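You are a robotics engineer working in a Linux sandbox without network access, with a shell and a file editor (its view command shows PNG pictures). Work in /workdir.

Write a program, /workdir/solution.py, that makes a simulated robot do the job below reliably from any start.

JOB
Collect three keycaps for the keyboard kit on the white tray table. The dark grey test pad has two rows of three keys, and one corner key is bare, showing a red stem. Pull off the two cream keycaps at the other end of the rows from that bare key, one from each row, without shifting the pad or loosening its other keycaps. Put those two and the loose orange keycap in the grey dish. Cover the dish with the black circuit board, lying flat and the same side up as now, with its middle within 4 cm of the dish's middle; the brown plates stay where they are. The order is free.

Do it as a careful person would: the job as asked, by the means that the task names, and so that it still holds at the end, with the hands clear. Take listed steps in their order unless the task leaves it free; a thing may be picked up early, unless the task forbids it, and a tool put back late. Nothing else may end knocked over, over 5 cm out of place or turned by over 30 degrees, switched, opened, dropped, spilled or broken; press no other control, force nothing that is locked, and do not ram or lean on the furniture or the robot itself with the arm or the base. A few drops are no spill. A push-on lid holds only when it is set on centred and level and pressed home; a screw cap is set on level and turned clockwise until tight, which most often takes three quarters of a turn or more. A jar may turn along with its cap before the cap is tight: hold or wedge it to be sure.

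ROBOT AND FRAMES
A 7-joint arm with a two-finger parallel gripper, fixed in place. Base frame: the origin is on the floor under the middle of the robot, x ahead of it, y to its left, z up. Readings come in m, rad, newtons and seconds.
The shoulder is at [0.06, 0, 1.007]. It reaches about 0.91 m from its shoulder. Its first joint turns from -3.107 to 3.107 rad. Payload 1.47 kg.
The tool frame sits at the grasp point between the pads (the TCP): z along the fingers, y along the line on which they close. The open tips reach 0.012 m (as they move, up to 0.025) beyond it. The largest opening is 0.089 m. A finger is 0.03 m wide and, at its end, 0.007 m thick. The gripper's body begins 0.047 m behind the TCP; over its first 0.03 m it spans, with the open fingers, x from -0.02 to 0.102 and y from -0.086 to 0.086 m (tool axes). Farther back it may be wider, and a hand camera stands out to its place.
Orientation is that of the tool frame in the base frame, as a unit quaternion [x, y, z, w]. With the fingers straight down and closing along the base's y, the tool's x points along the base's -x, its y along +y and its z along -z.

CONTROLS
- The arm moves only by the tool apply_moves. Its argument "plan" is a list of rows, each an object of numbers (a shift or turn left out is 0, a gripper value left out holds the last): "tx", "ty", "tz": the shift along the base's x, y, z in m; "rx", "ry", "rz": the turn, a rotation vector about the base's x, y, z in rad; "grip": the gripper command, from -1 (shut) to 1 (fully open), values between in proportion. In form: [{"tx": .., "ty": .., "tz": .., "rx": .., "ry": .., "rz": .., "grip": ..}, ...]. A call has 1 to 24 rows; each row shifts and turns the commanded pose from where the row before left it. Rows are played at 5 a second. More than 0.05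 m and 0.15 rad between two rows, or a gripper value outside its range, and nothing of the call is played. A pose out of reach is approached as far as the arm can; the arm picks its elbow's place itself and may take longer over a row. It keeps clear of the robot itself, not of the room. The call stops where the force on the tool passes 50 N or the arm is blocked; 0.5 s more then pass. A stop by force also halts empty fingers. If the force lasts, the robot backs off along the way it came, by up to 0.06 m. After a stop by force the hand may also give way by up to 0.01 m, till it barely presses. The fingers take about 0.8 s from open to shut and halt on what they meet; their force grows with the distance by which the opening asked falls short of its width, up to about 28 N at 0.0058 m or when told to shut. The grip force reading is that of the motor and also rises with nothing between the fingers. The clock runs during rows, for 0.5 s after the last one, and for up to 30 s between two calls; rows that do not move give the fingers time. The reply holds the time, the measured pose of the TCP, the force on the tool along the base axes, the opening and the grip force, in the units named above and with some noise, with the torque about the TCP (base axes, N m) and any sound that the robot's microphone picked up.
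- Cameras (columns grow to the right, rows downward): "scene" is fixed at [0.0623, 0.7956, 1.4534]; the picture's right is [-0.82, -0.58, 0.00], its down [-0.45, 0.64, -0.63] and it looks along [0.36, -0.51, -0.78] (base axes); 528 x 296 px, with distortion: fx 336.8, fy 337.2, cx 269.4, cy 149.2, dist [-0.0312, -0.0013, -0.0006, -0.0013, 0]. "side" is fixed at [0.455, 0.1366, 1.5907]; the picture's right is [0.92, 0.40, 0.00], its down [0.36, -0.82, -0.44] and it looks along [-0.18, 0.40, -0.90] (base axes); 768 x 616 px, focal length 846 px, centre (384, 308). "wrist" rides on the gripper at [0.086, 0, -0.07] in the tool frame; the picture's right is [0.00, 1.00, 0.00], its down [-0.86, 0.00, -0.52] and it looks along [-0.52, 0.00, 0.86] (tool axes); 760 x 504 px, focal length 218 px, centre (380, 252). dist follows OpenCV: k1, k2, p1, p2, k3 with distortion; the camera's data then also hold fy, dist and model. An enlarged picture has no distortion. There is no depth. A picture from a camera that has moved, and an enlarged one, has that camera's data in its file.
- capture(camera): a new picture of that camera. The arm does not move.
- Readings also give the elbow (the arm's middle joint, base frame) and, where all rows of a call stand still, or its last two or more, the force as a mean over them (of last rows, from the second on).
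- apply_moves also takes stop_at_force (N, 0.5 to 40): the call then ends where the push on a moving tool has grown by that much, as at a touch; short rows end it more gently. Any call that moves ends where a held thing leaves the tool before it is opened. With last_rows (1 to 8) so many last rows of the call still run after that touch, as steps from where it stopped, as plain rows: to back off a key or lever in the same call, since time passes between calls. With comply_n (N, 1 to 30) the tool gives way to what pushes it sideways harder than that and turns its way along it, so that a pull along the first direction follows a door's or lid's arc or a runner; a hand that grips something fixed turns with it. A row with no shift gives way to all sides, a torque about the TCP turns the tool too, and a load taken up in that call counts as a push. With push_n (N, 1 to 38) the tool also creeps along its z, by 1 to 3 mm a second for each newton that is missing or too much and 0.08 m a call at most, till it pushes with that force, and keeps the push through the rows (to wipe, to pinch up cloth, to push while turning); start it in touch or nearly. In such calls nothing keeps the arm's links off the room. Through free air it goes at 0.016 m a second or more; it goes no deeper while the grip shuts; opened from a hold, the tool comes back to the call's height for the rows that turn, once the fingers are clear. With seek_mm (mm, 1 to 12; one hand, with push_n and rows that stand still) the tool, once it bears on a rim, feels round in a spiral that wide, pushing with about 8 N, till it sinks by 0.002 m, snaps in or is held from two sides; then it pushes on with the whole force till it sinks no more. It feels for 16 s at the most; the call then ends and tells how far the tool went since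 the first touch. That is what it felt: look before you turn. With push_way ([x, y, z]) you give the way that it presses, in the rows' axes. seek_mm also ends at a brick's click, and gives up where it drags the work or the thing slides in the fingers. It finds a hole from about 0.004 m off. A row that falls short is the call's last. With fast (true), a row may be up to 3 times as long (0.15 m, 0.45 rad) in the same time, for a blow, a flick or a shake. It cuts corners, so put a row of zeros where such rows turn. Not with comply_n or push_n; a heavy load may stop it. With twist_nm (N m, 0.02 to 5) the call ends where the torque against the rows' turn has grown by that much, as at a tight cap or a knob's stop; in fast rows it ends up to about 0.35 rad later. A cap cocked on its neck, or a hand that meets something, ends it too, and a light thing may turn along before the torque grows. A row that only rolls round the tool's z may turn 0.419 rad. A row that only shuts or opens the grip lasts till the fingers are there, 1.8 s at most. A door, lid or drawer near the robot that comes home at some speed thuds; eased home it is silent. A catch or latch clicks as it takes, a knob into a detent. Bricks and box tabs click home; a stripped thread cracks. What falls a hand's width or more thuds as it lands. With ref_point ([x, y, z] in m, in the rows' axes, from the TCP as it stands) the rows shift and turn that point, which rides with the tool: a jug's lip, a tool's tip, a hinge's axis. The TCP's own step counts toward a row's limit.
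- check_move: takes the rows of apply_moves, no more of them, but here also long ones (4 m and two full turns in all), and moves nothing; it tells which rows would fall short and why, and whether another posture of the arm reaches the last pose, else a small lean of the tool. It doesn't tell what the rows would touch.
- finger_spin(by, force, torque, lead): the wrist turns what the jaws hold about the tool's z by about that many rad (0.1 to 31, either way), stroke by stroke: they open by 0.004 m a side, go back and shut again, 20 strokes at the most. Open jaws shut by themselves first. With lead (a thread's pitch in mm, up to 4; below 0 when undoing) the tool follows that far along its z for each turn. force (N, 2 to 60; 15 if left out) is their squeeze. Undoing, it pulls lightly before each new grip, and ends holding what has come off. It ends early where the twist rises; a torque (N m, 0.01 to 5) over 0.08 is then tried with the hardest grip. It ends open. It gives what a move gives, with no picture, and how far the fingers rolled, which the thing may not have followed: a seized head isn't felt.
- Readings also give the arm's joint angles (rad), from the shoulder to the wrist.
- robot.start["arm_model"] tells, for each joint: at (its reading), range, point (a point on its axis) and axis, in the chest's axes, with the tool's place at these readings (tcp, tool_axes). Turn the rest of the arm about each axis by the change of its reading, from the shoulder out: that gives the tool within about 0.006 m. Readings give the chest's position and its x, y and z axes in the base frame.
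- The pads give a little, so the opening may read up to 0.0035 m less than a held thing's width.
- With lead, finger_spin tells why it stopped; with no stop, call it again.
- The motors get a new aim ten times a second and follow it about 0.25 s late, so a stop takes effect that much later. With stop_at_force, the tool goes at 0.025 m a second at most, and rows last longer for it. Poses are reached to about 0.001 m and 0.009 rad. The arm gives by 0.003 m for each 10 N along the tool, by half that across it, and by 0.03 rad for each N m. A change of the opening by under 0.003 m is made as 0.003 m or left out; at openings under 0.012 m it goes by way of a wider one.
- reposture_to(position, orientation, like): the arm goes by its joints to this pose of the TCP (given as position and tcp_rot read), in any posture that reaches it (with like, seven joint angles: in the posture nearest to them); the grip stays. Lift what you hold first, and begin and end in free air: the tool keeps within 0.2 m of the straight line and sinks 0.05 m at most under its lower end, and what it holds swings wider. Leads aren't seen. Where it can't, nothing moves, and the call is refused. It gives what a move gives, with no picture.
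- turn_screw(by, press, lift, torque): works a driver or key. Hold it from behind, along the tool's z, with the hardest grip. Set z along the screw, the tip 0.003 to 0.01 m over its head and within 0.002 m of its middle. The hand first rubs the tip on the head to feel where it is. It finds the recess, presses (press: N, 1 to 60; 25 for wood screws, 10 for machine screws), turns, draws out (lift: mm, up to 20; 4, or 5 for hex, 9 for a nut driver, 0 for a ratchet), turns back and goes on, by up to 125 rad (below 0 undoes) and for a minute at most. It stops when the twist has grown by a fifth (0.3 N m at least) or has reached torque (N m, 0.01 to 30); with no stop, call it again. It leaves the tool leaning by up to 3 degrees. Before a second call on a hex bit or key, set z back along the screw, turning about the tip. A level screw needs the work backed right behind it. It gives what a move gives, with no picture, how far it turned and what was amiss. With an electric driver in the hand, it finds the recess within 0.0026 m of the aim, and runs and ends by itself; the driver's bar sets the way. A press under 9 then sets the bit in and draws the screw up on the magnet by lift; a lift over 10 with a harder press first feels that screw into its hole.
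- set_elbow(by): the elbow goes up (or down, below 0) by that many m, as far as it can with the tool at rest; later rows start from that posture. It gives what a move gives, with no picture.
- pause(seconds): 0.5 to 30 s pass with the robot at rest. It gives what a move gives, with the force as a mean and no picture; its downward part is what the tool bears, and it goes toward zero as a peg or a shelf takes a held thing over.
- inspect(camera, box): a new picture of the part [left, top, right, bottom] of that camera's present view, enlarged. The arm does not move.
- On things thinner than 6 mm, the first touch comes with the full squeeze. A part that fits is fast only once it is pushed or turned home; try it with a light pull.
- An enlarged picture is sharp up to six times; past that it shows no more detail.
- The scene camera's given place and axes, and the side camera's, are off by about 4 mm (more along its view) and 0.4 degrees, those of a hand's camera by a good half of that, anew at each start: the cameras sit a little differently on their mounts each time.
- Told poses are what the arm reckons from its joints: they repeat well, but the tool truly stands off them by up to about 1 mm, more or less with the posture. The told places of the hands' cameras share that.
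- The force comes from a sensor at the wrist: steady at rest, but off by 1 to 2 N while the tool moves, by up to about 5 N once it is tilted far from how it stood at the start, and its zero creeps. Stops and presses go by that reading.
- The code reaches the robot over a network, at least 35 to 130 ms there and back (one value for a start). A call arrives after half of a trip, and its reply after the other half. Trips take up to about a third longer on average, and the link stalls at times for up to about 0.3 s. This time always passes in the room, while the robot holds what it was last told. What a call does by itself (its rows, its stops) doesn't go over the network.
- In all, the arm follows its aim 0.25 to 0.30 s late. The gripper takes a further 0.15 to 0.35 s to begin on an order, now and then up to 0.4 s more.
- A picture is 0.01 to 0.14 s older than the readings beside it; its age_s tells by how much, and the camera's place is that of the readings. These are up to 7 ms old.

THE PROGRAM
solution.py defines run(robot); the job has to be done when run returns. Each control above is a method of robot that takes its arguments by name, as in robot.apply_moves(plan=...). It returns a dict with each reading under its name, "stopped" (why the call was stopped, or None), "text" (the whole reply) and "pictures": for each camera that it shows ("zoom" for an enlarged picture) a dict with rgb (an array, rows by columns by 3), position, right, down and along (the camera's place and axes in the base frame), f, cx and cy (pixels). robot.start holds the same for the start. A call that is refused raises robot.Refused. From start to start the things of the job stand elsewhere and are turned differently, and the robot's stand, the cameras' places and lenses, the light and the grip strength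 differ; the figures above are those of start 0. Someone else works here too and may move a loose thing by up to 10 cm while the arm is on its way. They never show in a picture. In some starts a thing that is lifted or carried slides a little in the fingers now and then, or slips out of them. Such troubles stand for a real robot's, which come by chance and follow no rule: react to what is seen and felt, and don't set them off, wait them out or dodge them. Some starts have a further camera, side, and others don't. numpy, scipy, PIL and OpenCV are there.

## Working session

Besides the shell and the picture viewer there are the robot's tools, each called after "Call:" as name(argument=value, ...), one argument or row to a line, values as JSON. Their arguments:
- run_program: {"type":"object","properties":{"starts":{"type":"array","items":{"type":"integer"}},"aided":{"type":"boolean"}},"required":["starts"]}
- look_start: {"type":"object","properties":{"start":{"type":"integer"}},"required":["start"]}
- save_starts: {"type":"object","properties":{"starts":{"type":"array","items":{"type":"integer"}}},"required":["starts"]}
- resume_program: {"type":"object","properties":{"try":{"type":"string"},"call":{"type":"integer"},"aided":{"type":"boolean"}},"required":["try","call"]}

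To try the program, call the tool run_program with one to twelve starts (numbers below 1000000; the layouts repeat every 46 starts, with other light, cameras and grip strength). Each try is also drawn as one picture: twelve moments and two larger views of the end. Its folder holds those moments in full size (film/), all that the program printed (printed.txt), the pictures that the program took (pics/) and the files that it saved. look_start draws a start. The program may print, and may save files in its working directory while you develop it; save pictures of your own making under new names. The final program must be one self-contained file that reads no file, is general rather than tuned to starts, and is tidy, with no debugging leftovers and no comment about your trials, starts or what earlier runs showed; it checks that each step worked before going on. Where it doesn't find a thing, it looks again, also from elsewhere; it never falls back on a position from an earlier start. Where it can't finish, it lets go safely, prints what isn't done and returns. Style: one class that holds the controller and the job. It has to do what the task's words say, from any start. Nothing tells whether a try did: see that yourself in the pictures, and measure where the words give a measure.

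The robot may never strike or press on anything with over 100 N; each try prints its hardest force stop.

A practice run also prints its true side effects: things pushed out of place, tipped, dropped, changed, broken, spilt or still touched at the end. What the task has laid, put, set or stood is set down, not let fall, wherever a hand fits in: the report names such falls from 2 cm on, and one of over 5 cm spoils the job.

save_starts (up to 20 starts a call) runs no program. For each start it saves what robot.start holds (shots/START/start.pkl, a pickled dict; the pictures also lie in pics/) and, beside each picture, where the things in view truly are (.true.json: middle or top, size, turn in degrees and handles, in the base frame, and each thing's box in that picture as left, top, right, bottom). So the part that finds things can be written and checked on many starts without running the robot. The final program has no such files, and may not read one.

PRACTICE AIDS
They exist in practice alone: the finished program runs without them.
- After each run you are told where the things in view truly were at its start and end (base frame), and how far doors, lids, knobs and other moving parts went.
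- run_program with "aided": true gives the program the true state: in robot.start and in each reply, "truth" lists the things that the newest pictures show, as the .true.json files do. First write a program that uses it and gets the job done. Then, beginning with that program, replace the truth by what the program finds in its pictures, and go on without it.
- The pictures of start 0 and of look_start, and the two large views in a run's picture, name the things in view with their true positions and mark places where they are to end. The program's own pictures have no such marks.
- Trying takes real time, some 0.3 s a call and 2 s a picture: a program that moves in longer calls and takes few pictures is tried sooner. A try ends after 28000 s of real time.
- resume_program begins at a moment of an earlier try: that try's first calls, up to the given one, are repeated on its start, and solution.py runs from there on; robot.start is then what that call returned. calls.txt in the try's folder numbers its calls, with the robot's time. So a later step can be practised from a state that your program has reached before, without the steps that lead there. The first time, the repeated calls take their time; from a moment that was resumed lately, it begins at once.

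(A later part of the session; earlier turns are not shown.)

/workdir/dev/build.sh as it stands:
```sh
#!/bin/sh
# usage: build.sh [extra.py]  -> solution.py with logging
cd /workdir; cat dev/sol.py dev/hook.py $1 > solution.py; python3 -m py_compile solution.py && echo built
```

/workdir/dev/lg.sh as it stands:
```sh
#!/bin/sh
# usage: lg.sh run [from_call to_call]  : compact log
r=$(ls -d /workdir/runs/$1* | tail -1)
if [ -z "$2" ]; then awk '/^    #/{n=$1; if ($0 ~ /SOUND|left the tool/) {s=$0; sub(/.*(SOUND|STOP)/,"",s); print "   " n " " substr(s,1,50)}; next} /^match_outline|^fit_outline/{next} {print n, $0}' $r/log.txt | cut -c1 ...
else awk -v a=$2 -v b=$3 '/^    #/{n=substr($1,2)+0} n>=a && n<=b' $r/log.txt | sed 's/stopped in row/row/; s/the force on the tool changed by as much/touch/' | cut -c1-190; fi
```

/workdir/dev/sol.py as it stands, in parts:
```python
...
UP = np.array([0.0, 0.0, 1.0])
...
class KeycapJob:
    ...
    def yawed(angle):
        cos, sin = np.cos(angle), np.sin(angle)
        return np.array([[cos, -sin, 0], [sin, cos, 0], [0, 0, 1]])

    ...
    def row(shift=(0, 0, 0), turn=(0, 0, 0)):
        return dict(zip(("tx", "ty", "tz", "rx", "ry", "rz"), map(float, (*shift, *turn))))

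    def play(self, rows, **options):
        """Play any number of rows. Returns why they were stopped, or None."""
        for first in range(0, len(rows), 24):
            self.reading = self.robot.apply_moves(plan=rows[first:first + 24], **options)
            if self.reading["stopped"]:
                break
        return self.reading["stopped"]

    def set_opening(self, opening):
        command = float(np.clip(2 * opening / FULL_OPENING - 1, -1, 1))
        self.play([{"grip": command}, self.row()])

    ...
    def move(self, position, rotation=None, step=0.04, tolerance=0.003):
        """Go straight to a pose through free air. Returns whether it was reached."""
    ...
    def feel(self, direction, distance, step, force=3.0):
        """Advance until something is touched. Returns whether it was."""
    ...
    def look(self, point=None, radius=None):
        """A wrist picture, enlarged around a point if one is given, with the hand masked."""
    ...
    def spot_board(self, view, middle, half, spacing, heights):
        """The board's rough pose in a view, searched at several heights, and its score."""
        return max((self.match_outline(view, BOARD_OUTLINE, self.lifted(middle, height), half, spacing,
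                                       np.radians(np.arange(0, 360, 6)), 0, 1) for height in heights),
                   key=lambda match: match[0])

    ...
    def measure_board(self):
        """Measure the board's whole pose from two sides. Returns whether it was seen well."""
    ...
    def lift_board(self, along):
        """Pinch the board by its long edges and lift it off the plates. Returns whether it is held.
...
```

View /tmp/m.png

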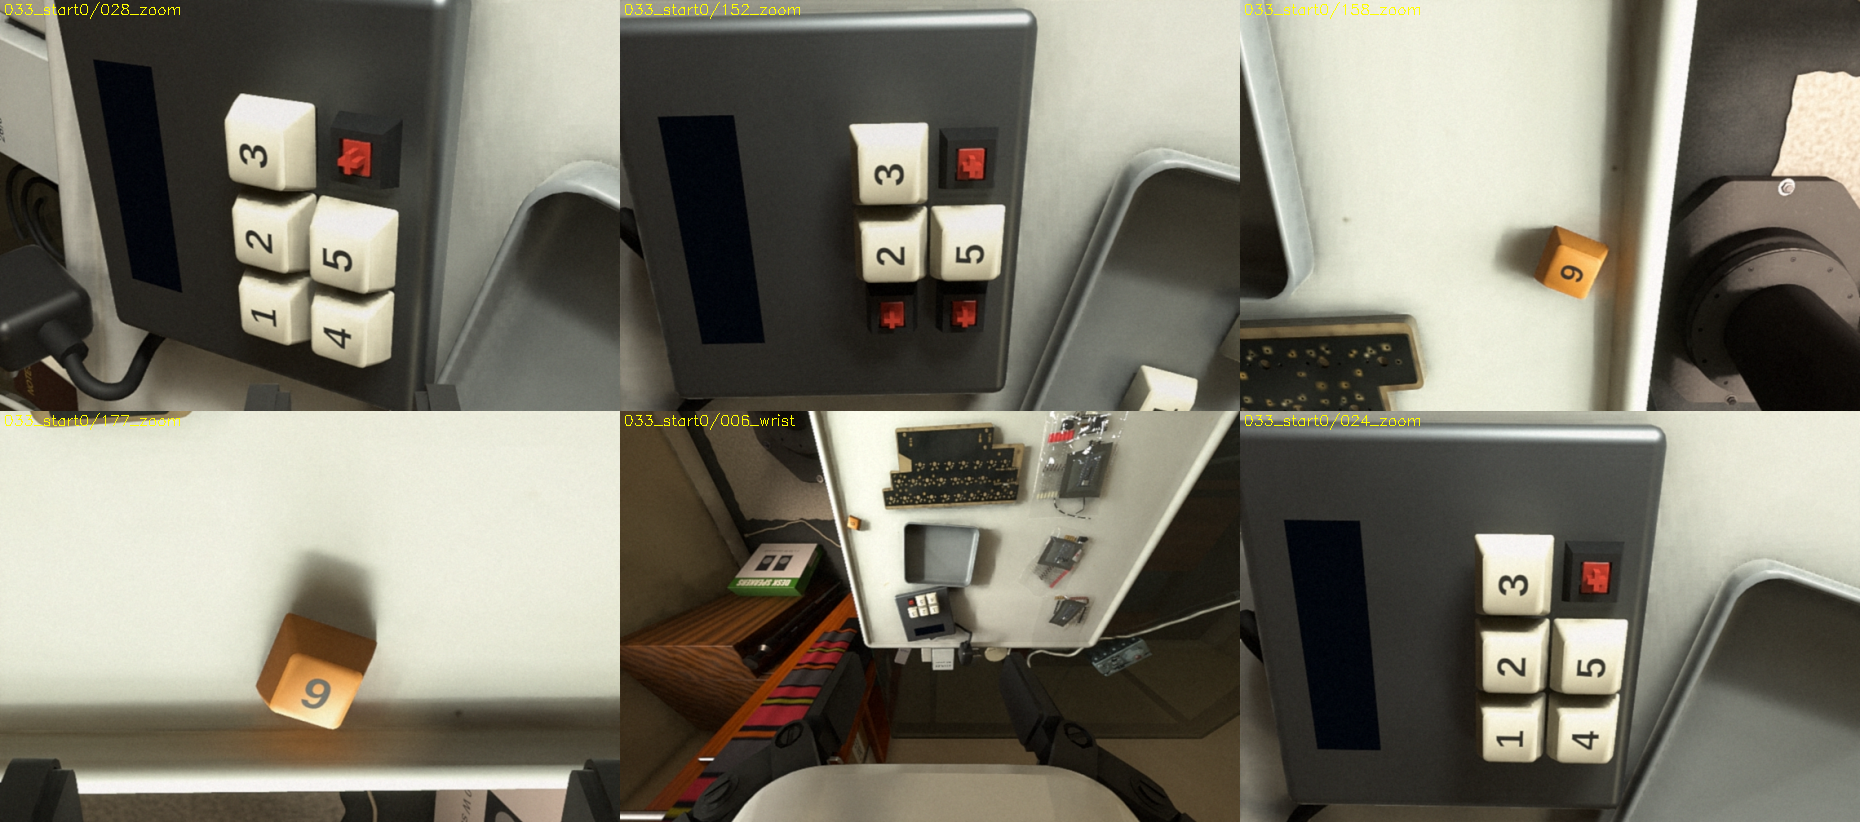

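```bash
cd /workdir; sh dev/lg.sh 033_start8 | awk '{n=substr($1,2)+0} n>=13' | cut -c1-125 | grep -v "keycap \(two\|five\)\|track_pad -> True\|plan_release\|carry -> True\|find_dish -> True" | head -120
```

```text
#14 fit_pad -> (0.0001,([0.4997, 0.4304, 0.7711],A(85.2,tilt 0.4)),[0.0002, -0.0023, -0.0008, -0.0036, -0.0002, -0.0002])
#14 measure_pad -> True
#19 track_dish -> 0.0015
#19 dish_contents -> ()
#21 capped_ends -> ([-0.019, -0.0095],[-0.019, 0.0095])
#21 plan_pull -> ([-0.019, -0.0095],[0.9965, -0.0832, 0.0041],[-0.0832, -0.9965, -0.0053],0.4538)
#29 touch_down -> -0.0012
#31 pinch_cap -> True
#32       TRUTH keycap four ([0.507, 0.411, 0.766], 85.0, 5)
#32       TRUTH keycap one ([0.488, 0.413, 0.767], 85.0, 3)
#32       TRUTH six-key test pad ([0.473, 0.433, 0.754], 85.0, 3)
#33       TRUTH keycap four ([0.506, 0.41, 0.767], 85.0, 1)
#33       TRUTH keycap one ([0.487, 0.412, 0.766], 85.0, 1)
#33       TRUTH six-key test pad ([0.473, 0.432, 0.752], 85.0, 1)
   #34  pop
#34       TRUTH keycap four ([0.504, 0.411, 0.767], 85.0, 0)
#34       TRUTH keycap one ([0.485, 0.413, 0.765], 85.0, 0)
#34       TRUTH six-key test pad ([0.471, 0.433, 0.751], 85.0, 0)
#35 rock_cap_loose -> True
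#37 pull_cap -> True
#40 track_dish -> 0.0000
#42 touch_down -> 0.0023
#43       TRUTH grey test dish ([0.353, 0.5, 0.749], -90.0, 0)
#44 put_in_dish -> [0.3664, 0.4763, 0.7749]
#47 track_dish -> 0.0015
#47 dish_contents -> ()
#47 deliver -> False
#49 capped_ends -> ([-0.019, -0.0095],[-0.019, 0.0095])
#49 plan_pull -> ([-0.019, 0.0095],[-0.9965, 0.0832, -0.0041],[-0.0832, -0.9965, -0.0053],0.4538)
#56       TRUTH keycap four ([0.505, 0.411, 0.765], 88.0, 1)
#56 touch_down -> -0.0014
   #58  click, click
#58       TRUTH keycap one ([0.487, 0.413, 0.765], 85.0, 0)
#58       TRUTH six-key test pad ([0.473, 0.434, 0.751], 85.0, 0)
#58 pinch_cap -> True
   #59  pop
#59       TRUTH keycap one ([0.487, 0.413, 0.766], 85.0, 5)
#60       TRUTH keycap four ([0.506, 0.412, 0.767], 85.0, 0)
#60       TRUTH keycap one ([0.487, 0.413, 0.768], 85.0, 0)
#61       TRUTH keycap one ([0.487, 0.413, 0.773], 85.0, 0)
#62 rock_cap_loose -> True
#63       TRUTH keycap one ([0.487, 0.413, 0.788], 85.0, 0)
   #64  stopped in row 3: the held thing left the tool; t
#64       TRUTH keycap one ([0.478, 0.411, 0.765], 93.0, 37)
#65 pull_cap -> True
#68 track_dish -> 0.0015
#70 touch_down -> 0.0022
#71       TRUTH grey test dish ([0.355, 0.501, 0.749], -90.0, 0)
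#72 put_in_dish -> [0.3643, 0.4764, 0.7746]
#75 track_dish -> 0.0021
#75 dish_contents -> ()
#75 deliver -> False
#77 capped_ends -> ([-0.019, -0.0095],[-0.019, 0.0095])
#77 plan_pull -> ([-0.019, -0.0095],[0.9965, -0.0832, 0.0041],[-0.0832, -0.9965, -0.0053],0.4538)
#85 touch_down -> -0.0015
#87       TRUTH keycap four ([0.504, 0.412, 0.766], 86.0, 1)
#87       TRUTH six-key test pad ([0.471, 0.434, 0.751], 85.0, 0)
#87 pinch_cap -> True
#88       TRUTH keycap four ([0.505, 0.411, 0.767], 86.0, 5)
#89       TRUTH keycap four ([0.505, 0.411, 0.769], 86.0, 1)
#89       TRUTH six-key test pad ([0.473, 0.433, 0.751], 85.0, 0)
#90       TRUTH keycap four ([0.505, 0.411, 0.774], 86.0, 1)
#91 rock_cap_loose -> True
#92       TRUTH keycap four ([0.505, 0.411, 0.79], 86.0, 1)
#93       TRUTH keycap four ([0.504, 0.412, 0.785], 85.0, 25)
#93 pull_cap -> True
#94       TRUTH keycap four ([0.504, 0.412, 0.8], 85.0, 25)
#95       TRUTH keycap four ([0.362, 0.483, 0.8], 90.0, 25)
#96 track_dish -> 0.0015
#97       TRUTH keycap four ([0.362, 0.483, 0.753], 90.0, 25)
#98 touch_down -> 0.0062
#99       TRUTH keycap four ([0.364, 0.483, 0.748], 90.0, 0)
#100 put_in_dish -> [0.363, 0.4755, 0.779]
#103 track_dish -> 0.0015
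#103 dish_contents -> ([-0.02, -0.0095, 0.0])
#103 deliver -> True
#105 capped_ends -> ([-0.019, 0.0095])
#105 plan_pull -> ([-0.019, 0.0095],[-0.9965, 0.0832, -0.0041],[-0.0832, -0.9965, -0.0053],0.2618)
#112 touch_down -> 0.0089
#112 pinch_cap -> False
#113 pull_cap -> False
#116 capped_ends -> ([-0.019, 0.0095])
#116 plan_pull -> ([-0.019, 0.0095],[-0.0832, -0.9965, -0.0053],[-0.9965, 0.0832, -0.0041],0.4538)
#123       TRUTH keycap one ([0.48, 0.413, 0.765], 94.0, 37)
#123 touch_down -> -0.0016
#125       TRUTH keycap one ([0.48, 0.413, 0.765], 91.0, 30)
#125 pinch_cap -> True
#126       TRUTH keycap one ([0.48, 0.413, 0.766], 90.0, 32)
#127       TRUTH keycap one ([0.479, 0.412, 0.766], 87.0, 28)
#128       TRUTH keycap one ([0.48, 0.414, 0.771], 88.0, 29)
#129 rock_cap_loose -> True
#130       TRUTH keycap one ([0.479, 0.413, 0.787], 88.0, 29)
   #131  stopped in row 3: the held thing left the tool; t
#131       TRUTH keycap one ([0.467, 0.437, 0.76], -132.0, 0)
#132 pull_cap -> True
#135 track_dish -> 0.0000
#137 touch_down -> 0.0024
#139 put_in_dish -> [0.3662, 0.518, 0.7747]
#142 track_dish -> 0.0000
#142 dish_contents -> ([-0.021, -0.009, 0.0],[0.0465, -0.0315, 0.0])
#142 deliver -> True
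#144 capped_ends -> ()
#146 spot_orange -> [0.3256, 0.3776, 0.7446]
#149 fit_cap -> (0.9379,[0.3237, 0.3735, 0.7386],0.5381)
#149 plan_grasp -> ([0.3209, 0.3831, 0.7386],A(105.8,tilt 0.0),0.0300)
#154 fit_cap -> (0.9321,[0.3241, 0.3739, 0.7386],0.5361)
#158 touch_down -> 0.0024
#160       TRUTH orange keycap ([0.323, 0.377, 0.745], 16.0, 1)
#161       TRUTH orange keycap ([0.323, 0.377, 0.785], 16.0, 1)
#161 pick_cap -> True
#162       TRUTH orange keycap ([0.323, 0.377, 0.8], 16.0, 1)
#163       TRUTH orange keycap ([0.352, 0.508, 0.798], 0.0, 0)
#164 track_dish -> 0.0015
#165       TRUTH orange keycap ([0.352, 0.508, 0.752], 0.0, 0)
#166       TRUTH orange keycap ([0.352, 0.508, 0.749], 0.0, 0)
#166 touch_down -> 0.0034
#168 put_in_dish -> [0.352, 0.5145, 0.7761]
#171 track_dish -> 0.0030
#171 dish_contents -> ([-0.0225, -0.01, 0.0],[0.0005, 0.0035, 0.0],[0.047, -0.0255, 0.0],[0.047, 0.0105, 0.0],[0.0155, 0.0015
#171 deliver -> True
```

```bash
cd /workdir; sh dev/lg.sh 033_start8 24 37 | grep  "^    #" | cut -c1-160; sh dev/lg.sh 033_start8 56 67 | grep  "^    #" | cut -c1-160; sh dev/lg.sh 033_start8 | awk '{n=substr($1,2)+0} n>=172' | cut -c1-125 | grep -v "keycap\|track_dish" | head -60
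```

```text
    #24 inspect {'camera': 'wrist', 'box': [307, 152, 434, 288]}
    #25 apply4 t40 p[0.5207, 0.4022, 0.7956] F[-0.4, 0.0, 0.4] M[-0.01, -0.1, 0.04] w0.0229 g0 j7 -1.02
    #26 apply2 t41 p[0.5214, 0.4036, 0.7945] F[-0.3, 0.1, 0.4] M[-0.01, -0.08, 0.03] w0.0229 g0 j7 -1.03
    #27 pause t42 p[0.5214, 0.4035, 0.7945] F[-0.36, 0.0, 0.39] M[0.01, -0.1, 0.02] w0.0229 g0 j7 -1.03
    #28 apply2 t43 p[0.5202, 0.4027, 0.7921] F[-0.3, 0.0, 0.4] M[-0.01, -0.08, 0.04] w0.0229 g0 j7 -1.03
    #29 apply19 t47 p[0.5166, 0.4031, 0.7865] F[-0.2, -0.2, 1.2] M[-0.02, -0.03, 0.03] w0.0229 g0 j7 -1.03 STOP row 15: touch 
    #30 apply1 t48 p[0.5167, 0.4031, 0.7864] F[-0.3, -0.2, 2.4] M[-0.05, 0.01, 0.02] w0.0225 g0 j7 -1.03
    #31 apply2 t50 p[0.516, 0.4032, 0.7857] F[0.35, -0.12, 1.23] M[-0.06, -0.11, 0.03] w0.0181 g16 j7 -1.03
    #32 apply4 t51 p[0.5185, 0.403, 0.7855] F[-0.5, 0.2, 0.1] M[-0.08, -0.24, 0.05] w0.0181 g16 j7 -1.01
    #33 apply3 t53 p[0.5165, 0.4022, 0.7875] F[-0.5, 0.2, -2.9] M[-0.12, -0.21, 0.03] w0.0176 g16 j7 -1.02
    #34 apply3 t53 p[0.517, 0.4029, 0.7913] F[0.4, -0.1, 0.4] M[-0.01, -0.08, 0.03] w0.0101 g0 j7 -1.02 STOP row 2: the held thing left the tool; the commande S
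    #35 pause t55 p[0.5169, 0.403, 0.7913] F[-0.17, 0.0, 0.29] M[-0.01, -0.09, 0.04] w0.0141 g0 j7 -1.02
    #36 apply5 t56 p[0.5165, 0.403, 0.8088] F[-0.4, 0.2, 0.1] M[-0.03, -0.07, 0.03] w0.0107 g0 j7 -1.01
    #37 apply5 t58 p[0.506, 0.4042, 0.8078] F[-0.5, 0.1, 0.3] M[-0.01, -0.08, 0.0] w0.0107 g0 j7 -0.90
    #56 apply19 t89 p[0.4759, 0.406, 0.7865] F[-0.1, -0.3, 0.5] M[0.06, 0.01, 0.01] w0.0221 g0 j7 -0.36 STOP row 16: touch 
    #57 apply1 t90 p[0.4759, 0.406, 0.7864] F[-0.2, -0.3, 2.3] M[0.0, 0.02, 0.0] w0.0221 g0 j7 -0.36
    #58 apply2 t92 p[0.4761, 0.4062, 0.7858] F[-1.21, -0.64, 1.47] M[0.04, -0.01, 0.02] w0.0181 g17 j7 -0.36 SOUND click, click
    #59 apply4 t94 p[0.4742, 0.4065, 0.7857] F[0.0, -0.3, 1.0] M[0.03, -0.01, 0.01] w0.0181 g17 j7 -0.25 SOUND pop
    #60 apply3 t95 p[0.4756, 0.4065, 0.7888] F[-0.5, -0.1, 0.0] M[0.01, -0.04, -0.01] w0.0181 g16 j7 -0.35
    #61 apply3 t96 p[0.4756, 0.4067, 0.7929] F[-0.4, -0.2, 0.2] M[0.03, -0.02, -0.01] w0.0181 g16 j7 -0.35
    #62 pause t97 p[0.4757, 0.4066, 0.7929] F[-0.27, -0.23, 0.07] M[0.04, -0.01, -0.01] w0.0181 g16 j7 -0.35
    #63 apply5 t99 p[0.4759, 0.4056, 0.8085] F[-0.4, -0.2, 0.2] M[0.02, 0.01, 0.0] w0.0181 g16 j7 -0.36
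    #64 apply5 t100 p[0.4839, 0.406, 0.8078] F[-0.5, 0.4, 0.3] M[-0.07, -0.04, -0.01] w0.0076 g0 j7 -0.73 STOP row 3: the held thing left the tool; the commande
    #65 apply3 t102 p[0.487, 0.4047, 0.8074] F[-0.5, 0.0, 0.3] M[0.0, -0.06, 0.01] w0.0111 g0 j7 -0.83
    #66 apply3 t104 p[0.4873, 0.4044, 0.8214] F[-0.2, -0.1, -0.1] M[0.01, -0.02, 0.0] w0.0111 g0 j7 -0.83
    #67 apply7 t106 p[0.3639, 0.4764, 0.8217] F[-0.3, 0.1, 0.1] M[-0.02, -0.04, -0.01] w0.0111 g0 j7 -0.64
#175 measure_board -> True
#175 plan_cover -> (0.0030,[0.3546, 0.5016, 0.7566],A(90.0,tilt 0.0))
#182 touch_down -> 0.0010
#187       TRUTH black circuit board ([0.235, 0.519, 0.747], -90.0, 0)
#187       TRUTH brown stepped plate ([0.24, 0.517, 0.744], -90.0, 0)
#188       TRUTH black circuit board ([0.233, 0.517, 0.763], -90.0, 1)
#188 lift_board -> True
#188 plan_cover -> (0.0043,[0.3591, 0.5016, 0.7566],A(90.0,tilt 0.0))
#189       TRUTH black circuit board ([0.36, 0.505, 0.762], -92.0, 0)
#191 plan_cover -> (0.0043,[0.2391, 0.3936, 0.7566],A(15.0,tilt 0.0))
#192       TRUTH black circuit board ([0.28, 0.433, 0.763], 98.0, 0)
#192       TRUTH grey test dish ([0.353, 0.497, 0.749], -86.0, 0)
   #193  stopped in row 4: the held thing left the tool; t
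#193       TRUTH black circuit board ([0.266, 0.424, 0.747], 113.0, 0)
#193       TRUTH grey test dish ([0.345, 0.5, 0.749], -85.0, 0)
#194 lay_board -> None
#199 measure_board -> True
#200 dish_is_covered -> False
#200 plan_cover -> (0.0030,[0.2031, 0.4071, 0.7566],A(-90.0,tilt 0.0))
#207 touch_down -> 0.0019
#209       TRUTH grey test dish ([0.349, 0.504, 0.749], -84.0, 0)
#211       TRUTH grey test dish ([0.346, 0.504, 0.749], -84.0, 0)
#213       TRUTH grey test dish ([0.344, 0.503, 0.749], -84.0, 0)
#214 lift_board -> False
#219 measure_board -> True
#220 dish_is_covered -> False
#220 plan_cover -> (0.0030,[0.2151, 0.4221, 0.7566],A(-90.0,tilt 0.0))
#227 touch_down -> 0.0021
#229       TRUTH grey test dish ([0.346, 0.504, 0.749], -83.0, 0)
#231       TRUTH grey test dish ([0.344, 0.506, 0.749], -82.0, 0)
#233       TRUTH grey test dish ([0.34, 0.504, 0.749], -83.0, 0)
#234       TRUTH black circuit board ([0.264, 0.423, 0.747], 114.0, 0)
#234 lift_board -> False
#239 measure_board -> True
#240 dish_is_covered -> False
#240 plan_cover -> (0.0030,[0.3411, 0.5031, 0.7566],A(-84.0,tilt 0.0))
#247 touch_down -> 0.0019
#249       TRUTH grey test dish ([0.343, 0.507, 0.749], -82.0, 0)
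#252       TRUTH grey test dish ([0.341, 0.507, 0.749], -81.0, 0)
#253       TRUTH grey test dish ([0.336, 0.505, 0.749], -82.0, 0)
#254       TRUTH black circuit board ([0.261, 0.422, 0.747], 114.0, 0)
#254 lift_board -> False
#255       TRUTH grey test dish ([0.338, 0.506, 0.749], -82.0, 0)
#259 measure_board -> True
#260 dish_is_covered -> False
#260 plan_cover -> (0.0030,[0.3381, 0.5061, 0.7566],A(-82.0,tilt 0.0))
#267 touch_down -> 0.0013
#272       TRUTH grey test dish ([0.334, 0.506, 0.749], -81.0, 0)
#273       TRUTH black circuit board ([0.258, 0.42, 0.747], 115.0, 0)
#273       TRUTH grey test dish ([0.33, 0.503, 0.749], -81.0, 0)
#273       TRUTH brown stepped plate ([0.236, 0.516, 0.744], -88.0, 0)
#274       TRUTH black circuit board ([0.252, 0.416, 0.747], 117.0, 0)
#274       TRUTH grey test dish ([0.332, 0.503, 0.749], -82.0, 0)
#274       TRUTH brown stepped plate ([0.232, 0.515, 0.744], -86.0, 0)
#274 lift_board -> False
```

```bash
cd /workdir; sh dev/lg.sh 033_start26 | awk '{n=substr($1,2)+0} n>=13' | cut -c1-125 | grep -v "keycap\|track_pad -> True\|plan_release\|carry -> True\|find_dish -> True\|track_dish\|put_in\|touch_down\|pull_cap -> True" | head -90
```

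```text
#13 fit_pad -> (0.0001,([0.5709, 0.4737, 0.7716],A(0.0,tilt 0.5)),[-0.0015, 0.0001, 0.0001, -0.0013, -0.0054, -0.0011])
#13 measure_pad -> True
#18 dish_contents -> ()
#20 capped_ends -> ([-0.019, -0.0095],[-0.019, 0.0095])
#20 plan_pull -> ([-0.019, -0.0095],[0.0008, -1.0, -0.0072],[-1.0, -0.0008, -0.0047],0.4538)
#30 pinch_cap -> True
   #31  pop, click
#31       TRUTH six-key test pad ([0.57, 0.5, 0.754], 0.0, 3)
   #32  click
#32       TRUTH six-key test pad ([0.57, 0.5, 0.751], 0.0, 0)
#34       TRUTH six-key test pad ([0.57, 0.502, 0.751], 0.0, 0)
   #35  stopped in row 1: the held thing left the tool; t
   #36  click
#36 rock_cap_loose -> False
#40 rock_cap_loose -> True
#51 dish_contents -> ()
#51 deliver -> False
#53 capped_ends -> ([-0.019, -0.0095],[-0.019, 0.0095])
#53 plan_pull -> ([-0.019, -0.0095],[0.0008, -1.0, -0.0072],[-1.0, -0.0008, -0.0047],0.4538)
#62 pinch_cap -> True
#66 rock_cap_loose -> True
#77 dish_contents -> ([-0.0205, 0.009, 0.0])
#77 deliver -> True
#79 capped_ends -> ([-0.019, 0.0095])
#79 plan_pull -> ([-0.019, 0.0095],[-1.0, -0.0008, -0.0047],[-0.0008, 1.0, 0.0072],0.4538)
#90 pinch_cap -> True
   #91  pop
#91       TRUTH six-key test pad ([0.572, 0.502, 0.751], 0.0, 0)
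#94 rock_cap_loose -> True
#107 dish_contents -> ([-0.0215, 0.01, 0.0],[0.0035, 0.0205, 0.0])
#107 deliver -> True
#109 capped_ends -> ()
#111 spot_orange -> [0.4664, 0.4639, 0.7461]
#114 fit_cap -> (0.8954,[0.466, 0.4595, 0.7401],0.8552)
#114 plan_grasp -> ([0.466, 0.4595, 0.7401],A(-131.0,tilt 0.0),0.0260)
#119 fit_cap -> (0.7013,[0.4659, 0.4594, 0.7401],0.8874)
#126 pick_cap -> True
#130       TRUTH grey test dish ([0.442, 0.602, 0.749], -90.0, 0)
#135 dish_contents -> ([-0.02, 0.0085, 0.0],[0.0065, 0.0195, 0.0],[-0.027, -0.022, 0.0],[-0.0135, -0.029, 0.0])
#135 deliver -> True
#139 measure_board -> True
#139 plan_cover -> (0.0030,[0.4429, 0.6004, 0.7581],A(90.0,tilt 0.0))
#152       TRUTH black circuit board ([0.335, 0.568, 0.747], -90.0, 0)
#152       TRUTH brown stepped plate ([0.341, 0.567, 0.744], -91.0, 0)
#153       TRUTH black circuit board ([0.335, 0.567, 0.764], -90.0, 1)
#153 lift_board -> True
#153 plan_cover -> (0.0039,[0.4474, 0.5959, 0.7581],A(90.0,tilt 0.0))
   #154  stopped in row 5: the held thing left the tool; t
#154       TRUTH black circuit board ([0.377, 0.581, 0.755], -91.0, 12)
#155       TRUTH black circuit board ([0.399, 0.586, 0.755], -91.0, 13)
#155       TRUTH grey test dish ([0.463, 0.607, 0.749], -89.0, 0)
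#155 lay_board -> None
#160 measure_board -> False
#166 measure_board -> True
#167 dish_is_covered -> False
#167 plan_cover -> (-0.0010,[0.449, 0.6019, 0.7581],A(92.0,tilt 0.0))
#178 lift_board -> False
#183 measure_board -> True
#184 dish_is_covered -> False
#184 plan_cover -> (-0.0010,[0.4624, 0.5929, 0.7581],A(90.0,tilt 0.0))
#195 lift_board -> False
#200 measure_board -> True
#201 dish_is_covered -> False
#201 plan_cover -> (-0.0010,[0.4644, 0.5914, 0.7581],A(92.0,tilt 0.0))
#213 lift_board -> False
#218 measure_board -> True
#219 dish_is_covered -> False
#219 plan_cover -> (-0.0010,[0.4644, 0.5914, 0.7581],A(92.0,tilt 0.0))
#226       TRUTH grey test dish ([0.465, 0.607, 0.749], -89.0, 0)
#230 lift_board -> False
```

```bash
cd /workdir; sh dev/lg.sh 033_start26 146 155 | cut -c1-170; cat > dev/x1.py <<'EOF'

def _main(job):
    r = job.robot
    job.reading = r.pause(seconds=5)
    for k in range(12):
        job.play([job.row((0, -0.01, 0))])
        if job.opening < 0.07: return
    for k in range(12):
        job.play([job.row((0, 0.01, 0))])
        if job.opening < 0.07: return
EOF
sh dev/build.sh dev/x1.py
```

```text
    #146 apply16 t210 p[0.3363, 0.5688, 0.7685] F[0.5, -0.1, 0.8] M[0.01, 0.09, 0.01] w0.0595 g0 j7 2.35 STOP row 13: touch 
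touch_down -> -0.0013
    #147 apply1 t211 p[0.3362, 0.5683, 0.7729] F[0.3, 0.1, -0.2] M[-0.02, 0.05, 0.01] w0.0595 g0 j7 2.35
    #148 apply2 t213 p[0.3362, 0.5683, 0.7728] F[0.15, 0.12, 0.02] M[-0.03, 0.05, 0.01] w0.0887 g0 j7 2.35
    #149 apply5 t214 p[0.333, 0.5688, 0.7617] F[0.2, 0.2, 0.1] M[-0.03, 0.02, 0.0] w0.0887 g0 j7 2.37
    #150 apply2 t215 p[0.3332, 0.5684, 0.7627] F[0.2, 0.2, 0.2] M[-0.04, 0.03, 0.01] w0.0887 g0 j7 2.37
    #151 apply7 t217 p[0.3332, 0.5686, 0.7576] F[0.1, 0.0, 0.0] M[-0.01, 0.02, 0.01] w0.0887 g0 j7 2.36
    #152 apply2 t220 p[0.3339, 0.5693, 0.7614] F[0.26, 0.54, 3.52] M[0.02, -0.15, 0.04] w0.0760 g27 j7 2.37
      TRUTH black circuit board ([0.335, 0.568, 0.747], -90.0, 0)
      TRUTH brown stepped plate ([0.341, 0.567, 0.744], -91.0, 0)
    #153 apply4 t221 p[0.3333, 0.5676, 0.779] F[-0.1, 0.1, -0.5] M[-0.03, 0.0, 0.0] w0.0760 g27 j7 2.38
      TRUTH black circuit board ([0.335, 0.567, 0.764], -90.0, 1)
lift_board -> True
plan_cover -> (0.0039,[0.4474, 0.5959, 0.7581],A(90.0,tilt 0.0))
    #154 apply7 t222 p[0.4125, 0.5912, 0.7785] F[-0.1, 0.0, -0.2] M[-0.02, -0.03, 0.0] w0.0680 g0 j7 2.37 STOP row 5: the held thing left the tool; the commande
      TRUTH black circuit board ([0.377, 0.581, 0.755], -91.0, 12)
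    #155 apply3 t224 p[0.4463, 0.5994, 0.7797] F[0.1, 0.2, 0.6] M[-0.02, 0.05, 0.0] w0.0680 g0 j7 2.40
      TRUTH keycap four ([0.454, 0.588, 0.748], 1.0, 0)
      TRUTH keycap one ([0.442, 0.615, 0.748], 3.0, 0)
      TRUTH orange keycap ([0.485, 0.581, 0.748], -179.0, 0)
      TRUTH black circuit board ([0.399, 0.586, 0.755], -91.0, 13)
      TRUTH grey test dish ([0.463, 0.607, 0.749], -89.0, 0)
lay_board -> None
built
```

Call:
resume_program(
  try="033_start26",
  call=153,
  aided=true,
)

```text
start 26: the program ran to its end; ended at 229 s after 6 calls; force stops 0; side effects: none; picture: runs/034_start26/film.png
truly, at the start (base frame, m): keycap four middle [0.551, 0.465, 0.765], turned 0.0 degrees; test dish top [0.444, 0.601, 0.744], turned -90.0 degrees; keycap one middle [0.551, 0.484, 0.765], turned 0.0 degrees; orange keycap middle [0.465, 0.46, 0.744], turned -130.0 degrees; black circuit board middle [0.337, 0.568, 0.747], turned -90.0 degrees; grey test dish middle [0.444, 0.601, 0.749], turned -90.0 degrees; six-key test pad middle [0.57, 0.5, 0.751], turned 0.0 degrees; kitchen scale middle [0.07, 0.43, 0.749], turned -90.0 degrees; kitchen scale tare button middle [-0.016, 0.375, 0.759], slid to -0.0 (shut 0.0, open 0.002); brown stepped plate middle [0.336, 0.566, 0.744], turned -90.0 degrees; brown stepped plate middle [0.336, 0.566, 0.741], turned -90.0 degrees
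truly, at the end (base frame, m): keycap four middle [0.434, 0.583, 0.748], turned 1.0 degrees; test dish top [0.442, 0.602, 0.744], turned -90.0 degrees; keycap one middle [0.423, 0.61, 0.748], turned 2.0 degrees; orange keycap middle [0.465, 0.575, 0.748], turned -180.0 degrees; black circuit board middle [0.327, 0.536, 0.747], turned -90.0 degrees; grey test dish middle [0.442, 0.602, 0.749], turned -90.0 degrees; six-key test pad middle [0.571, 0.502, 0.751], turned 0.0 degrees; brown stepped plate middle [0.341, 0.567, 0.744], turned -91.0 degrees; brown stepped plate middle [0.341, 0.567, 0.741], turned -91.0 degrees; narrow red and cream diode strip middle [0.334, 0.705, 0.742], turned -177.0 degrees; audio jack middle [0.293, 0.707, 0.743], turned -97.0 degrees; reset switch middle [0.285, 0.715, 0.743], turned -114.0 degrees; wide clear parts bag middle [0.336, 0.733, 0.743]; short light strip middle [0.282, 0.732, 0.741], turned -89.0 degrees; 12-way socket strip middle [0.285, 0.737, 0.742], turned -89.0 degrees; 12-way socket strip middle [0.298, 0.742, 0.742], turned -83.0 degrees
truly, parts that move: kitchen scale tare button slides from 0 (shut) to 2 (open) mm: -0 at the start, -0 to -0 on the way, -0 at the end; test key six slides from 0 (shut) to 4 (open) mm: -0 at the start, -0 to -0 on the way, -0 at the end
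t=229 calls=4 level=None
```

```bash
cd /workdir; cat runs/034_start26/log.txt | grep -v "keycap\|pad\|dish" | cut -c1-170; cat > dev/x1.py <<'EOF'

def _main(job):
    r = job.robot
    job.reading = r.pause(seconds=5)
    for k in range(6):
        job.play([job.row((0, 0, 0.004))])
        if job.opening < 0.014: return
    for k in range(12):
        job.play([job.row((-0.005, 0, 0))])
        if job.opening < 0.014: return
    for k in range(8):
        job.play([job.row((0, 0, 0), (0, 0, 0.1))])
        if job.opening < 0.014: return
EOF
sh dev/build.sh dev/x1.py
```

```text
      TRUTH black circuit board ([0.335, 0.567, 0.764], -90.0, 1)
      TRUTH brown stepped plate ([0.341, 0.567, 0.744], -91.0, 0)
    #1 pause t227 p[0.3331, 0.5679, 0.7789] F[0.15, 0.19, -0.3] M[-0.04, 0.02, 0.0] w0.0760 g28 j7 2.38
    #2 apply1 t227 p[0.3326, 0.5581, 0.7796] F[0.5, 0.4, -0.5] M[-0.08, 0.08, 0.01] w0.0760 g27 j7 2.37
      TRUTH black circuit board ([0.334, 0.557, 0.765], -90.0, 1)
    #3 apply1 t228 p[0.3332, 0.548, 0.7797] F[0.1, 0.4, -0.2] M[-0.06, 0.02, 0.0] w0.0760 g27 j7 2.35
      TRUTH black circuit board ([0.334, 0.547, 0.765], -90.0, 1)
    #4 apply1 t229 p[0.3334, 0.5383, 0.7797] F[0.3, 0.1, -0.1] M[-0.04, 0.04, 0.01] w0.0675 g0 j7 2.34 STOP stopped in row 1: the held thing left the tool; the commande
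      TRUTH black circuit board ([0.327, 0.536, 0.747], -90.0, 0)
built
```

Call:
resume_program(
  try="033_start8",
  call=63,
  aided=true,
)

```text
start 8: the program ran to its end; ended at 106 s after 4 calls; force stops 0; side effects: none; picture: runs/035_start8/film.png
truly, at the start (base frame, m): keycap four middle [0.507, 0.411, 0.765], turned 85.0 degrees; test dish top [0.355, 0.5, 0.744], turned -90.0 degrees; keycap one middle [0.488, 0.413, 0.765], turned 85.0 degrees; orange keycap middle [0.324, 0.374, 0.744], turned 30.0 degrees; black circuit board middle [0.237, 0.518, 0.747], turned -90.0 degrees; grey test dish middle [0.355, 0.5, 0.749], turned -90.0 degrees; six-key test pad middle [0.474, 0.433, 0.751], turned 85.0 degrees; black probe middle [-0.043, 0.576, 0.745], turned 0.0 degrees; kitchen scale middle [-0.03, 0.38, 0.749], turned -90.0 degrees; red probe middle [-0.043, 0.621, 0.745], turned -1.0 degrees; kitchen scale tare button middle [-0.116, 0.325, 0.759], slid to -0.0 (shut 0.0, open 0.002); meter dial middle [-0.032, 0.72, 0.777], turned to 0.0 degrees (shut 0.0, open 100.0); green multimeter middle [-0.02, 0.72, 0.755], turned -90.0 degrees; red test lead middle [-0.172, 0.664, 0.743]; black test lead middle [-0.209, 0.657, 0.742]; sponge middle [-0.25, 0.325, 0.756]
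truly, at the end (base frame, m): keycap four middle [0.506, 0.412, 0.767], turned 85.0 degrees; test dish top [0.353, 0.5, 0.744], turned -90.0 degrees; keycap one middle [0.477, 0.369, 0.748], turned -75.0 degrees; orange keycap middle [0.324, 0.374, 0.744], turned 30.0 degrees; black circuit board middle [0.237, 0.518, 0.747], turned -90.0 degrees; grey test dish middle [0.353, 0.5, 0.749], turned -90.0 degrees; six-key test pad middle [0.473, 0.434, 0.751], turned 85.0 degrees; test key one middle [0.487, 0.413, 0.762], slid to -0.0 (shut 0.0, open 0.004); keycap two middle [0.489, 0.432, 0.765], turned 85.0 degrees; keycap five middle [0.508, 0.431, 0.765], turned 85.0 degrees; keycap three middle [0.49, 0.451, 0.765], turned 85.0 degrees; test key six middle [0.509, 0.45, 0.762], slid to -0.0 (shut 0.0, open 0.004); six-key test pad cord middle [0.434, 0.503, 0.758]; flat pin box middle [0.606, 0.418, 0.703], turned -110.0 degrees; white eraser middle [0.6, 0.481, 0.706], turned -90.0 degrees; six-key test pad plug middle [0.47, 0.6, 0.761], turned -4.0 degrees
truly, parts that move: kitchen scale tare button slides from 0 (shut) to 2 (open) mm: -0 at the start, -0 to -0 on the way, -0 at the end; meter dial turns from 0 (shut) to 100 (open) degrees: 0 at the start, 0 to 0 on the way, 0 at the end; test key one slides from 0 (shut) to 4 (open) mm: -0 at the start, -0 to -0 on the way, -0 at the end; test key six slides from 0 (shut) to 4 (open) mm: -0 at the start, -0 to -0 on the way, -0 at the end
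t=106 calls=2 level=None
```

```bash
cd /workdir; cat runs/035_start8/log.txt | grep -v "keycap [tf]\|pad\|dish\|orange\|board\|plate" | cut -c1-170
```

```text
      TRUTH keycap one ([0.487, 0.413, 0.788], 85.0, 0)
    #1 pause t105 p[0.4757, 0.4058, 0.8084] F[-0.38, -0.21, 0.19] M[0.02, 0.01, -0.01] w0.0181 g17 j7 -0.36
    #2 apply1 t106 p[0.4759, 0.4058, 0.8124] F[-0.4, -0.1, 0.2] M[0.01, 0.0, -0.02] w0.0111 g0 j7 -0.36 STOP stopped in row 1: the held thing left the tool; the commande
      TRUTH keycap one ([0.481, 0.371, 0.75], -60.0, 157)
```

```bash
cd /workdir; cat > dev/x1.py <<'EOF'

def _main(job):
    r = job.robot
    job.set_opening(job.opening - 0.0015)
    job.reading = r.pause(seconds=1)
    for k in range(8):
        job.play([job.row((0, 0, 0.003))])
        if job.reading["stopped"]: return
    for k in range(16):
        job.play([job.row((-0.008, 0.004, 0))])
        if job.reading["stopped"]: return
EOF
sh dev/build.sh dev/x1.py
```

```text
built
```

Call:
resume_program(
  try="033_start8",
  call=62,
  aided=true,
)

```text
start 8: the program ran to its end; ended at 122 s after 28 calls; force stops 0; side effects: keycap is still touched; picture: runs/036_start8/film.png
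truly, at the start (base frame, m): keycap four middle [0.507, 0.411, 0.765], turned 85.0 degrees; test dish top [0.355, 0.5, 0.744], turned -90.0 degrees; keycap one middle [0.488, 0.413, 0.765], turned 85.0 degrees; orange keycap middle [0.324, 0.374, 0.744], turned 30.0 degrees; black circuit board middle [0.237, 0.518, 0.747], turned -90.0 degrees; grey test dish middle [0.355, 0.5, 0.749], turned -90.0 degrees; six-key test pad middle [0.474, 0.433, 0.751], turned 85.0 degrees; black probe middle [-0.043, 0.576, 0.745], turned 0.0 degrees; kitchen scale middle [-0.03, 0.38, 0.749], turned -90.0 degrees; red probe middle [-0.043, 0.621, 0.745], turned -1.0 degrees; kitchen scale tare button middle [-0.116, 0.325, 0.759], slid to -0.0 (shut 0.0, open 0.002); meter dial middle [-0.032, 0.72, 0.777], turned to 0.0 degrees (shut 0.0, open 100.0); green multimeter middle [-0.02, 0.72, 0.755], turned -90.0 degrees; red test lead middle [-0.172, 0.664, 0.743]; black test lead middle [-0.209, 0.657, 0.742]; sponge middle [-0.25, 0.325, 0.756]
truly, at the end (base frame, m): keycap four middle [0.506, 0.412, 0.767], turned 85.0 degrees; test dish top [0.353, 0.5, 0.744], turned -90.0 degrees; keycap one middle [0.359, 0.477, 0.796], turned 85.0 degrees; orange keycap middle [0.324, 0.374, 0.744], turned 30.0 degrees; black circuit board middle [0.237, 0.518, 0.747], turned -90.0 degrees; grey test dish middle [0.353, 0.5, 0.749], turned -90.0 degrees; six-key test pad middle [0.473, 0.434, 0.751], turned 85.0 degrees; six-key test pad cord middle [0.434, 0.503, 0.758]; brown stepped plate middle [0.236, 0.516, 0.744], turned -90.0 degrees; brown stepped plate middle [0.236, 0.516, 0.741], turned -90.0 degrees; keycap three middle [0.49, 0.451, 0.765], turned 85.0 degrees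; keycap two middle [0.489, 0.432, 0.765], turned 85.0 degrees; test key one middle [0.487, 0.413, 0.762], slid to -0.0 (shut 0.0, open 0.004); keycap five middle [0.508, 0.431, 0.765], turned 85.0 degrees; six-key test pad plug middle [0.47, 0.6, 0.761], turned -4.0 degrees; narrow red and cream diode strip middle [0.234, 0.655, 0.742], turned -177.0 degrees
truly, parts that move: kitchen scale tare button slides from 0 (shut) to 2 (open) mm: -0 at the start, -0 to -0 on the way, -0 at the end; meter dial turns from 0 (shut) to 100 (open) degrees: 0 at the start, 0 to 0 on the way, 0 at the end; test key six slides from 0 (shut) to 4 (open) mm: -0 at the start, -0 to -0 on the way, -0 at the end; test key one slides from 0 (shut) to 4 (open) mm: -0 at the start, -0 to -0 on the way, -0 at the end
t=122 calls=26 level=None
```

```bash
cd /workdir; cat runs/036_start8/log.txt | grep -v "keycap [tf]\|pad\|dish\|orange\|board\|plate" | cut -c1-150
```

```text
      TRUTH keycap one ([0.487, 0.413, 0.772], 85.0, 0)
    #1 apply2 t99 p[0.4755, 0.4065, 0.7928] F[-0.28, -0.21, 0.04] M[0.03, -0.02, -0.02] w0.0181 g4 j7 -0.35
    #2 pause t100 p[0.4755, 0.4065, 0.7928] F[-0.3, -0.22, 0.08] M[0.02, 0.0, -0.02] w0.0181 g4 j7 -0.35
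    #3 apply1 t101 p[0.4756, 0.4065, 0.796] F[-0.2, -0.3, 0.1] M[0.04, 0.01, 0.02] w0.0181 g4 j7 -0.35
      TRUTH keycap one ([0.487, 0.413, 0.776], 85.0, 0)
    #4 apply1 t102 p[0.4752, 0.4064, 0.7992] F[-0.3, -0.2, 0.1] M[0.03, 0.0, -0.01] w0.0181 g4 j7 -0.35
      TRUTH keycap one ([0.487, 0.413, 0.779], 85.0, 0)
    #5 apply1 t103 p[0.4755, 0.4065, 0.802] F[-0.6, -0.1, 0.1] M[0.01, -0.05, -0.02] w0.0181 g4 j7 -0.36
      TRUTH keycap one ([0.487, 0.413, 0.782], 85.0, 0)
    #6 apply1 t104 p[0.4754, 0.4063, 0.8049] F[-0.2, -0.1, 0.2] M[0.02, 0.01, -0.01] w0.0181 g4 j7 -0.36
      TRUTH keycap one ([0.487, 0.413, 0.785], 85.0, 0)
    #7 apply1 t105 p[0.4752, 0.4064, 0.808] F[-0.3, -0.3, 0.3] M[0.03, 0.02, -0.01] w0.0181 g4 j7 -0.36
      TRUTH keycap one ([0.487, 0.413, 0.788], 85.0, 0)
    #8 apply1 t106 p[0.4755, 0.4064, 0.8102] F[-0.5, -0.1, 0.2] M[0.0, -0.01, -0.01] w0.0181 g4 j7 -0.36
      TRUTH keycap one ([0.487, 0.413, 0.79], 85.0, 0)
    #9 apply1 t106 p[0.4756, 0.4065, 0.8136] F[-0.2, 0.0, 0.2] M[0.0, 0.03, -0.02] w0.0181 g4 j7 -0.36
      TRUTH keycap one ([0.487, 0.413, 0.793], 85.0, 0)
    #10 apply1 t107 p[0.4755, 0.4063, 0.8166] F[-0.5, -0.3, 0.2] M[0.04, -0.02, 0.0] w0.0181 g4 j7 -0.36
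      TRUTH keycap one ([0.487, 0.413, 0.796], 85.0, 0)
    #11 apply1 t108 p[0.4681, 0.4099, 0.8169] F[-0.3, -0.1, 0.0] M[0.02, -0.01, 0.0] w0.0181 g4 j7 -0.34
      TRUTH keycap one ([0.479, 0.417, 0.796], 85.0, 0)
    #12 apply1 t109 p[0.4598, 0.4136, 0.8166] F[-0.5, -0.1, 0.1] M[0.01, -0.03, -0.01] w0.0181 g4 j7 -0.32
      TRUTH keycap one ([0.471, 0.42, 0.796], 85.0, 0)
    #13 apply1 t110 p[0.4522, 0.418, 0.8167] F[-0.1, -0.2, 0.0] M[0.03, 0.02, 0.0] w0.0181 g4 j7 -0.30
      TRUTH keycap one ([0.464, 0.425, 0.796], 85.0, 0)
    #14 apply1 t111 p[0.4441, 0.4214, 0.8166] F[-0.3, 0.0, 0.1] M[-0.01, 0.0, -0.03] w0.0181 g4 j7 -0.28
      TRUTH keycap one ([0.455, 0.428, 0.796], 85.0, 0)
    #15 apply1 t112 p[0.4367, 0.4261, 0.8167] F[-0.3, 0.0, 0.3] M[-0.02, 0.01, -0.02] w0.0181 g4 j7 -0.26
      TRUTH keycap one ([0.448, 0.433, 0.796], 85.0, 0)
    #16 apply1 t113 p[0.4289, 0.4299, 0.8167] F[-0.1, -0.4, 0.4] M[0.03, 0.04, 0.0] w0.0181 g4 j7 -0.24
      TRUTH keycap one ([0.44, 0.437, 0.796], 85.0, 0)
    #17 apply1 t114 p[0.4206, 0.4335, 0.8168] F[-0.2, -0.3, 0.3] M[0.03, 0.02, -0.01] w0.0181 g4 j7 -0.22
      TRUTH keycap one ([0.432, 0.44, 0.796], 85.0, 0)
    #18 apply1 t115 p[0.4123, 0.438, 0.8169] F[-0.2, -0.2, -0.1] M[0.03, -0.01, -0.02] w0.0181 g4 j7 -0.20
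      TRUTH keycap one ([0.424, 0.445, 0.797], 85.0, 0)
    #19 apply1 t116 p[0.4043, 0.4416, 0.8169] F[-0.2, -0.2, 0.1] M[0.02, 0.01, 0.0] w0.0181 g4 j7 -0.18
      TRUTH keycap one ([0.415, 0.448, 0.796], 85.0, 0)
    #20 apply1 t116 p[0.3961, 0.4458, 0.8167] F[-0.5, 0.0, 0.2] M[0.0, -0.01, 0.0] w0.0181 g4 j7 -0.15
      TRUTH keycap one ([0.407, 0.453, 0.796], 85.0, 0)
    #21 apply1 t117 p[0.3884, 0.4501, 0.8167] F[-0.4, -0.2, 0.5] M[0.02, 0.02, -0.01] w0.0181 g4 j7 -0.14
      TRUTH keycap one ([0.4, 0.457, 0.796], 85.0, 0)
    #22 apply1 t118 p[0.3809, 0.4535, 0.8167] F[0.0, -0.4, 0.2] M[0.05, 0.04, 0.0] w0.0181 g4 j7 -0.12
      TRUTH keycap one ([0.392, 0.46, 0.796], 85.0, 0)
    #23 apply1 t119 p[0.3717, 0.4575, 0.8163] F[-0.4, -0.3, 0.2] M[0.04, -0.02, 0.0] w0.0181 g4 j7 -0.10
      TRUTH keycap one ([0.383, 0.464, 0.796], 85.0, 0)
    #24 apply1 t120 p[0.3642, 0.462, 0.8165] F[-0.2, -0.3, 0.2] M[0.04, 0.02, 0.01] w0.0181 g4 j7 -0.08
      TRUTH keycap one ([0.375, 0.469, 0.796], 85.0, 0)
    #25 apply1 t121 p[0.3557, 0.4662, 0.8172] F[-0.3, -0.2, 0.2] M[0.04, 0.02, 0.01] w0.0181 g4 j7 -0.08
      TRUTH keycap one ([0.367, 0.473, 0.797], 85.0, 0)
    #26 apply1 t122 p[0.3481, 0.4703, 0.8167] F[0.2, 0.0, 0.2] M[0.01, 0.07, -0.01] w0.0181 g4 j7 -0.07
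      TRUTH keycap one ([0.359, 0.477, 0.796], 85.0, 0)
```

```bash
cd /workdir; cat > dev/x2.py <<'EOF'

def tpose(job, name):
    c, yaw, tilt = job.robot.T[name]
    return np.array(c, float), job.yawed(np.radians(yaw))
def setup(job):
    job.level = 0.740
    job.tray = (np.array([0.42, 0.57, 0.755]), np.eye(3))
    m, a = tpose(job, "black circuit board"); m[2] = 0.7476
    job.board = job.plates = (m, a)
    d = tpose(job, "grey test dish"); d[0][2] = 0.758; job.dish = d
def _main(job):
    setup(job)
    print("board", job.board[0], "outline yaw?", job.spot_board(job.look(), job.board[0], 0.1, 0.004, [0.7476])[1][1][:2, 0].round(2))
    job.board = job.plates = job.spot_board(job.look(), job.board[0], 0.1, 0.004, [0.7476])[1]
    job.measure_board()
    print(job.lift_board(0.003))
    across = job.board[1][:, 1]
    job.move(job.position - 0.018 * across, step=0.01)
    job.feel(-UP, 0.03, 0.001)
    job.set_opening(0.085)
    job.move(job.position + 0.03 * UP)
EOF
sh dev/build.sh dev/x2.py
```

```text
built
```

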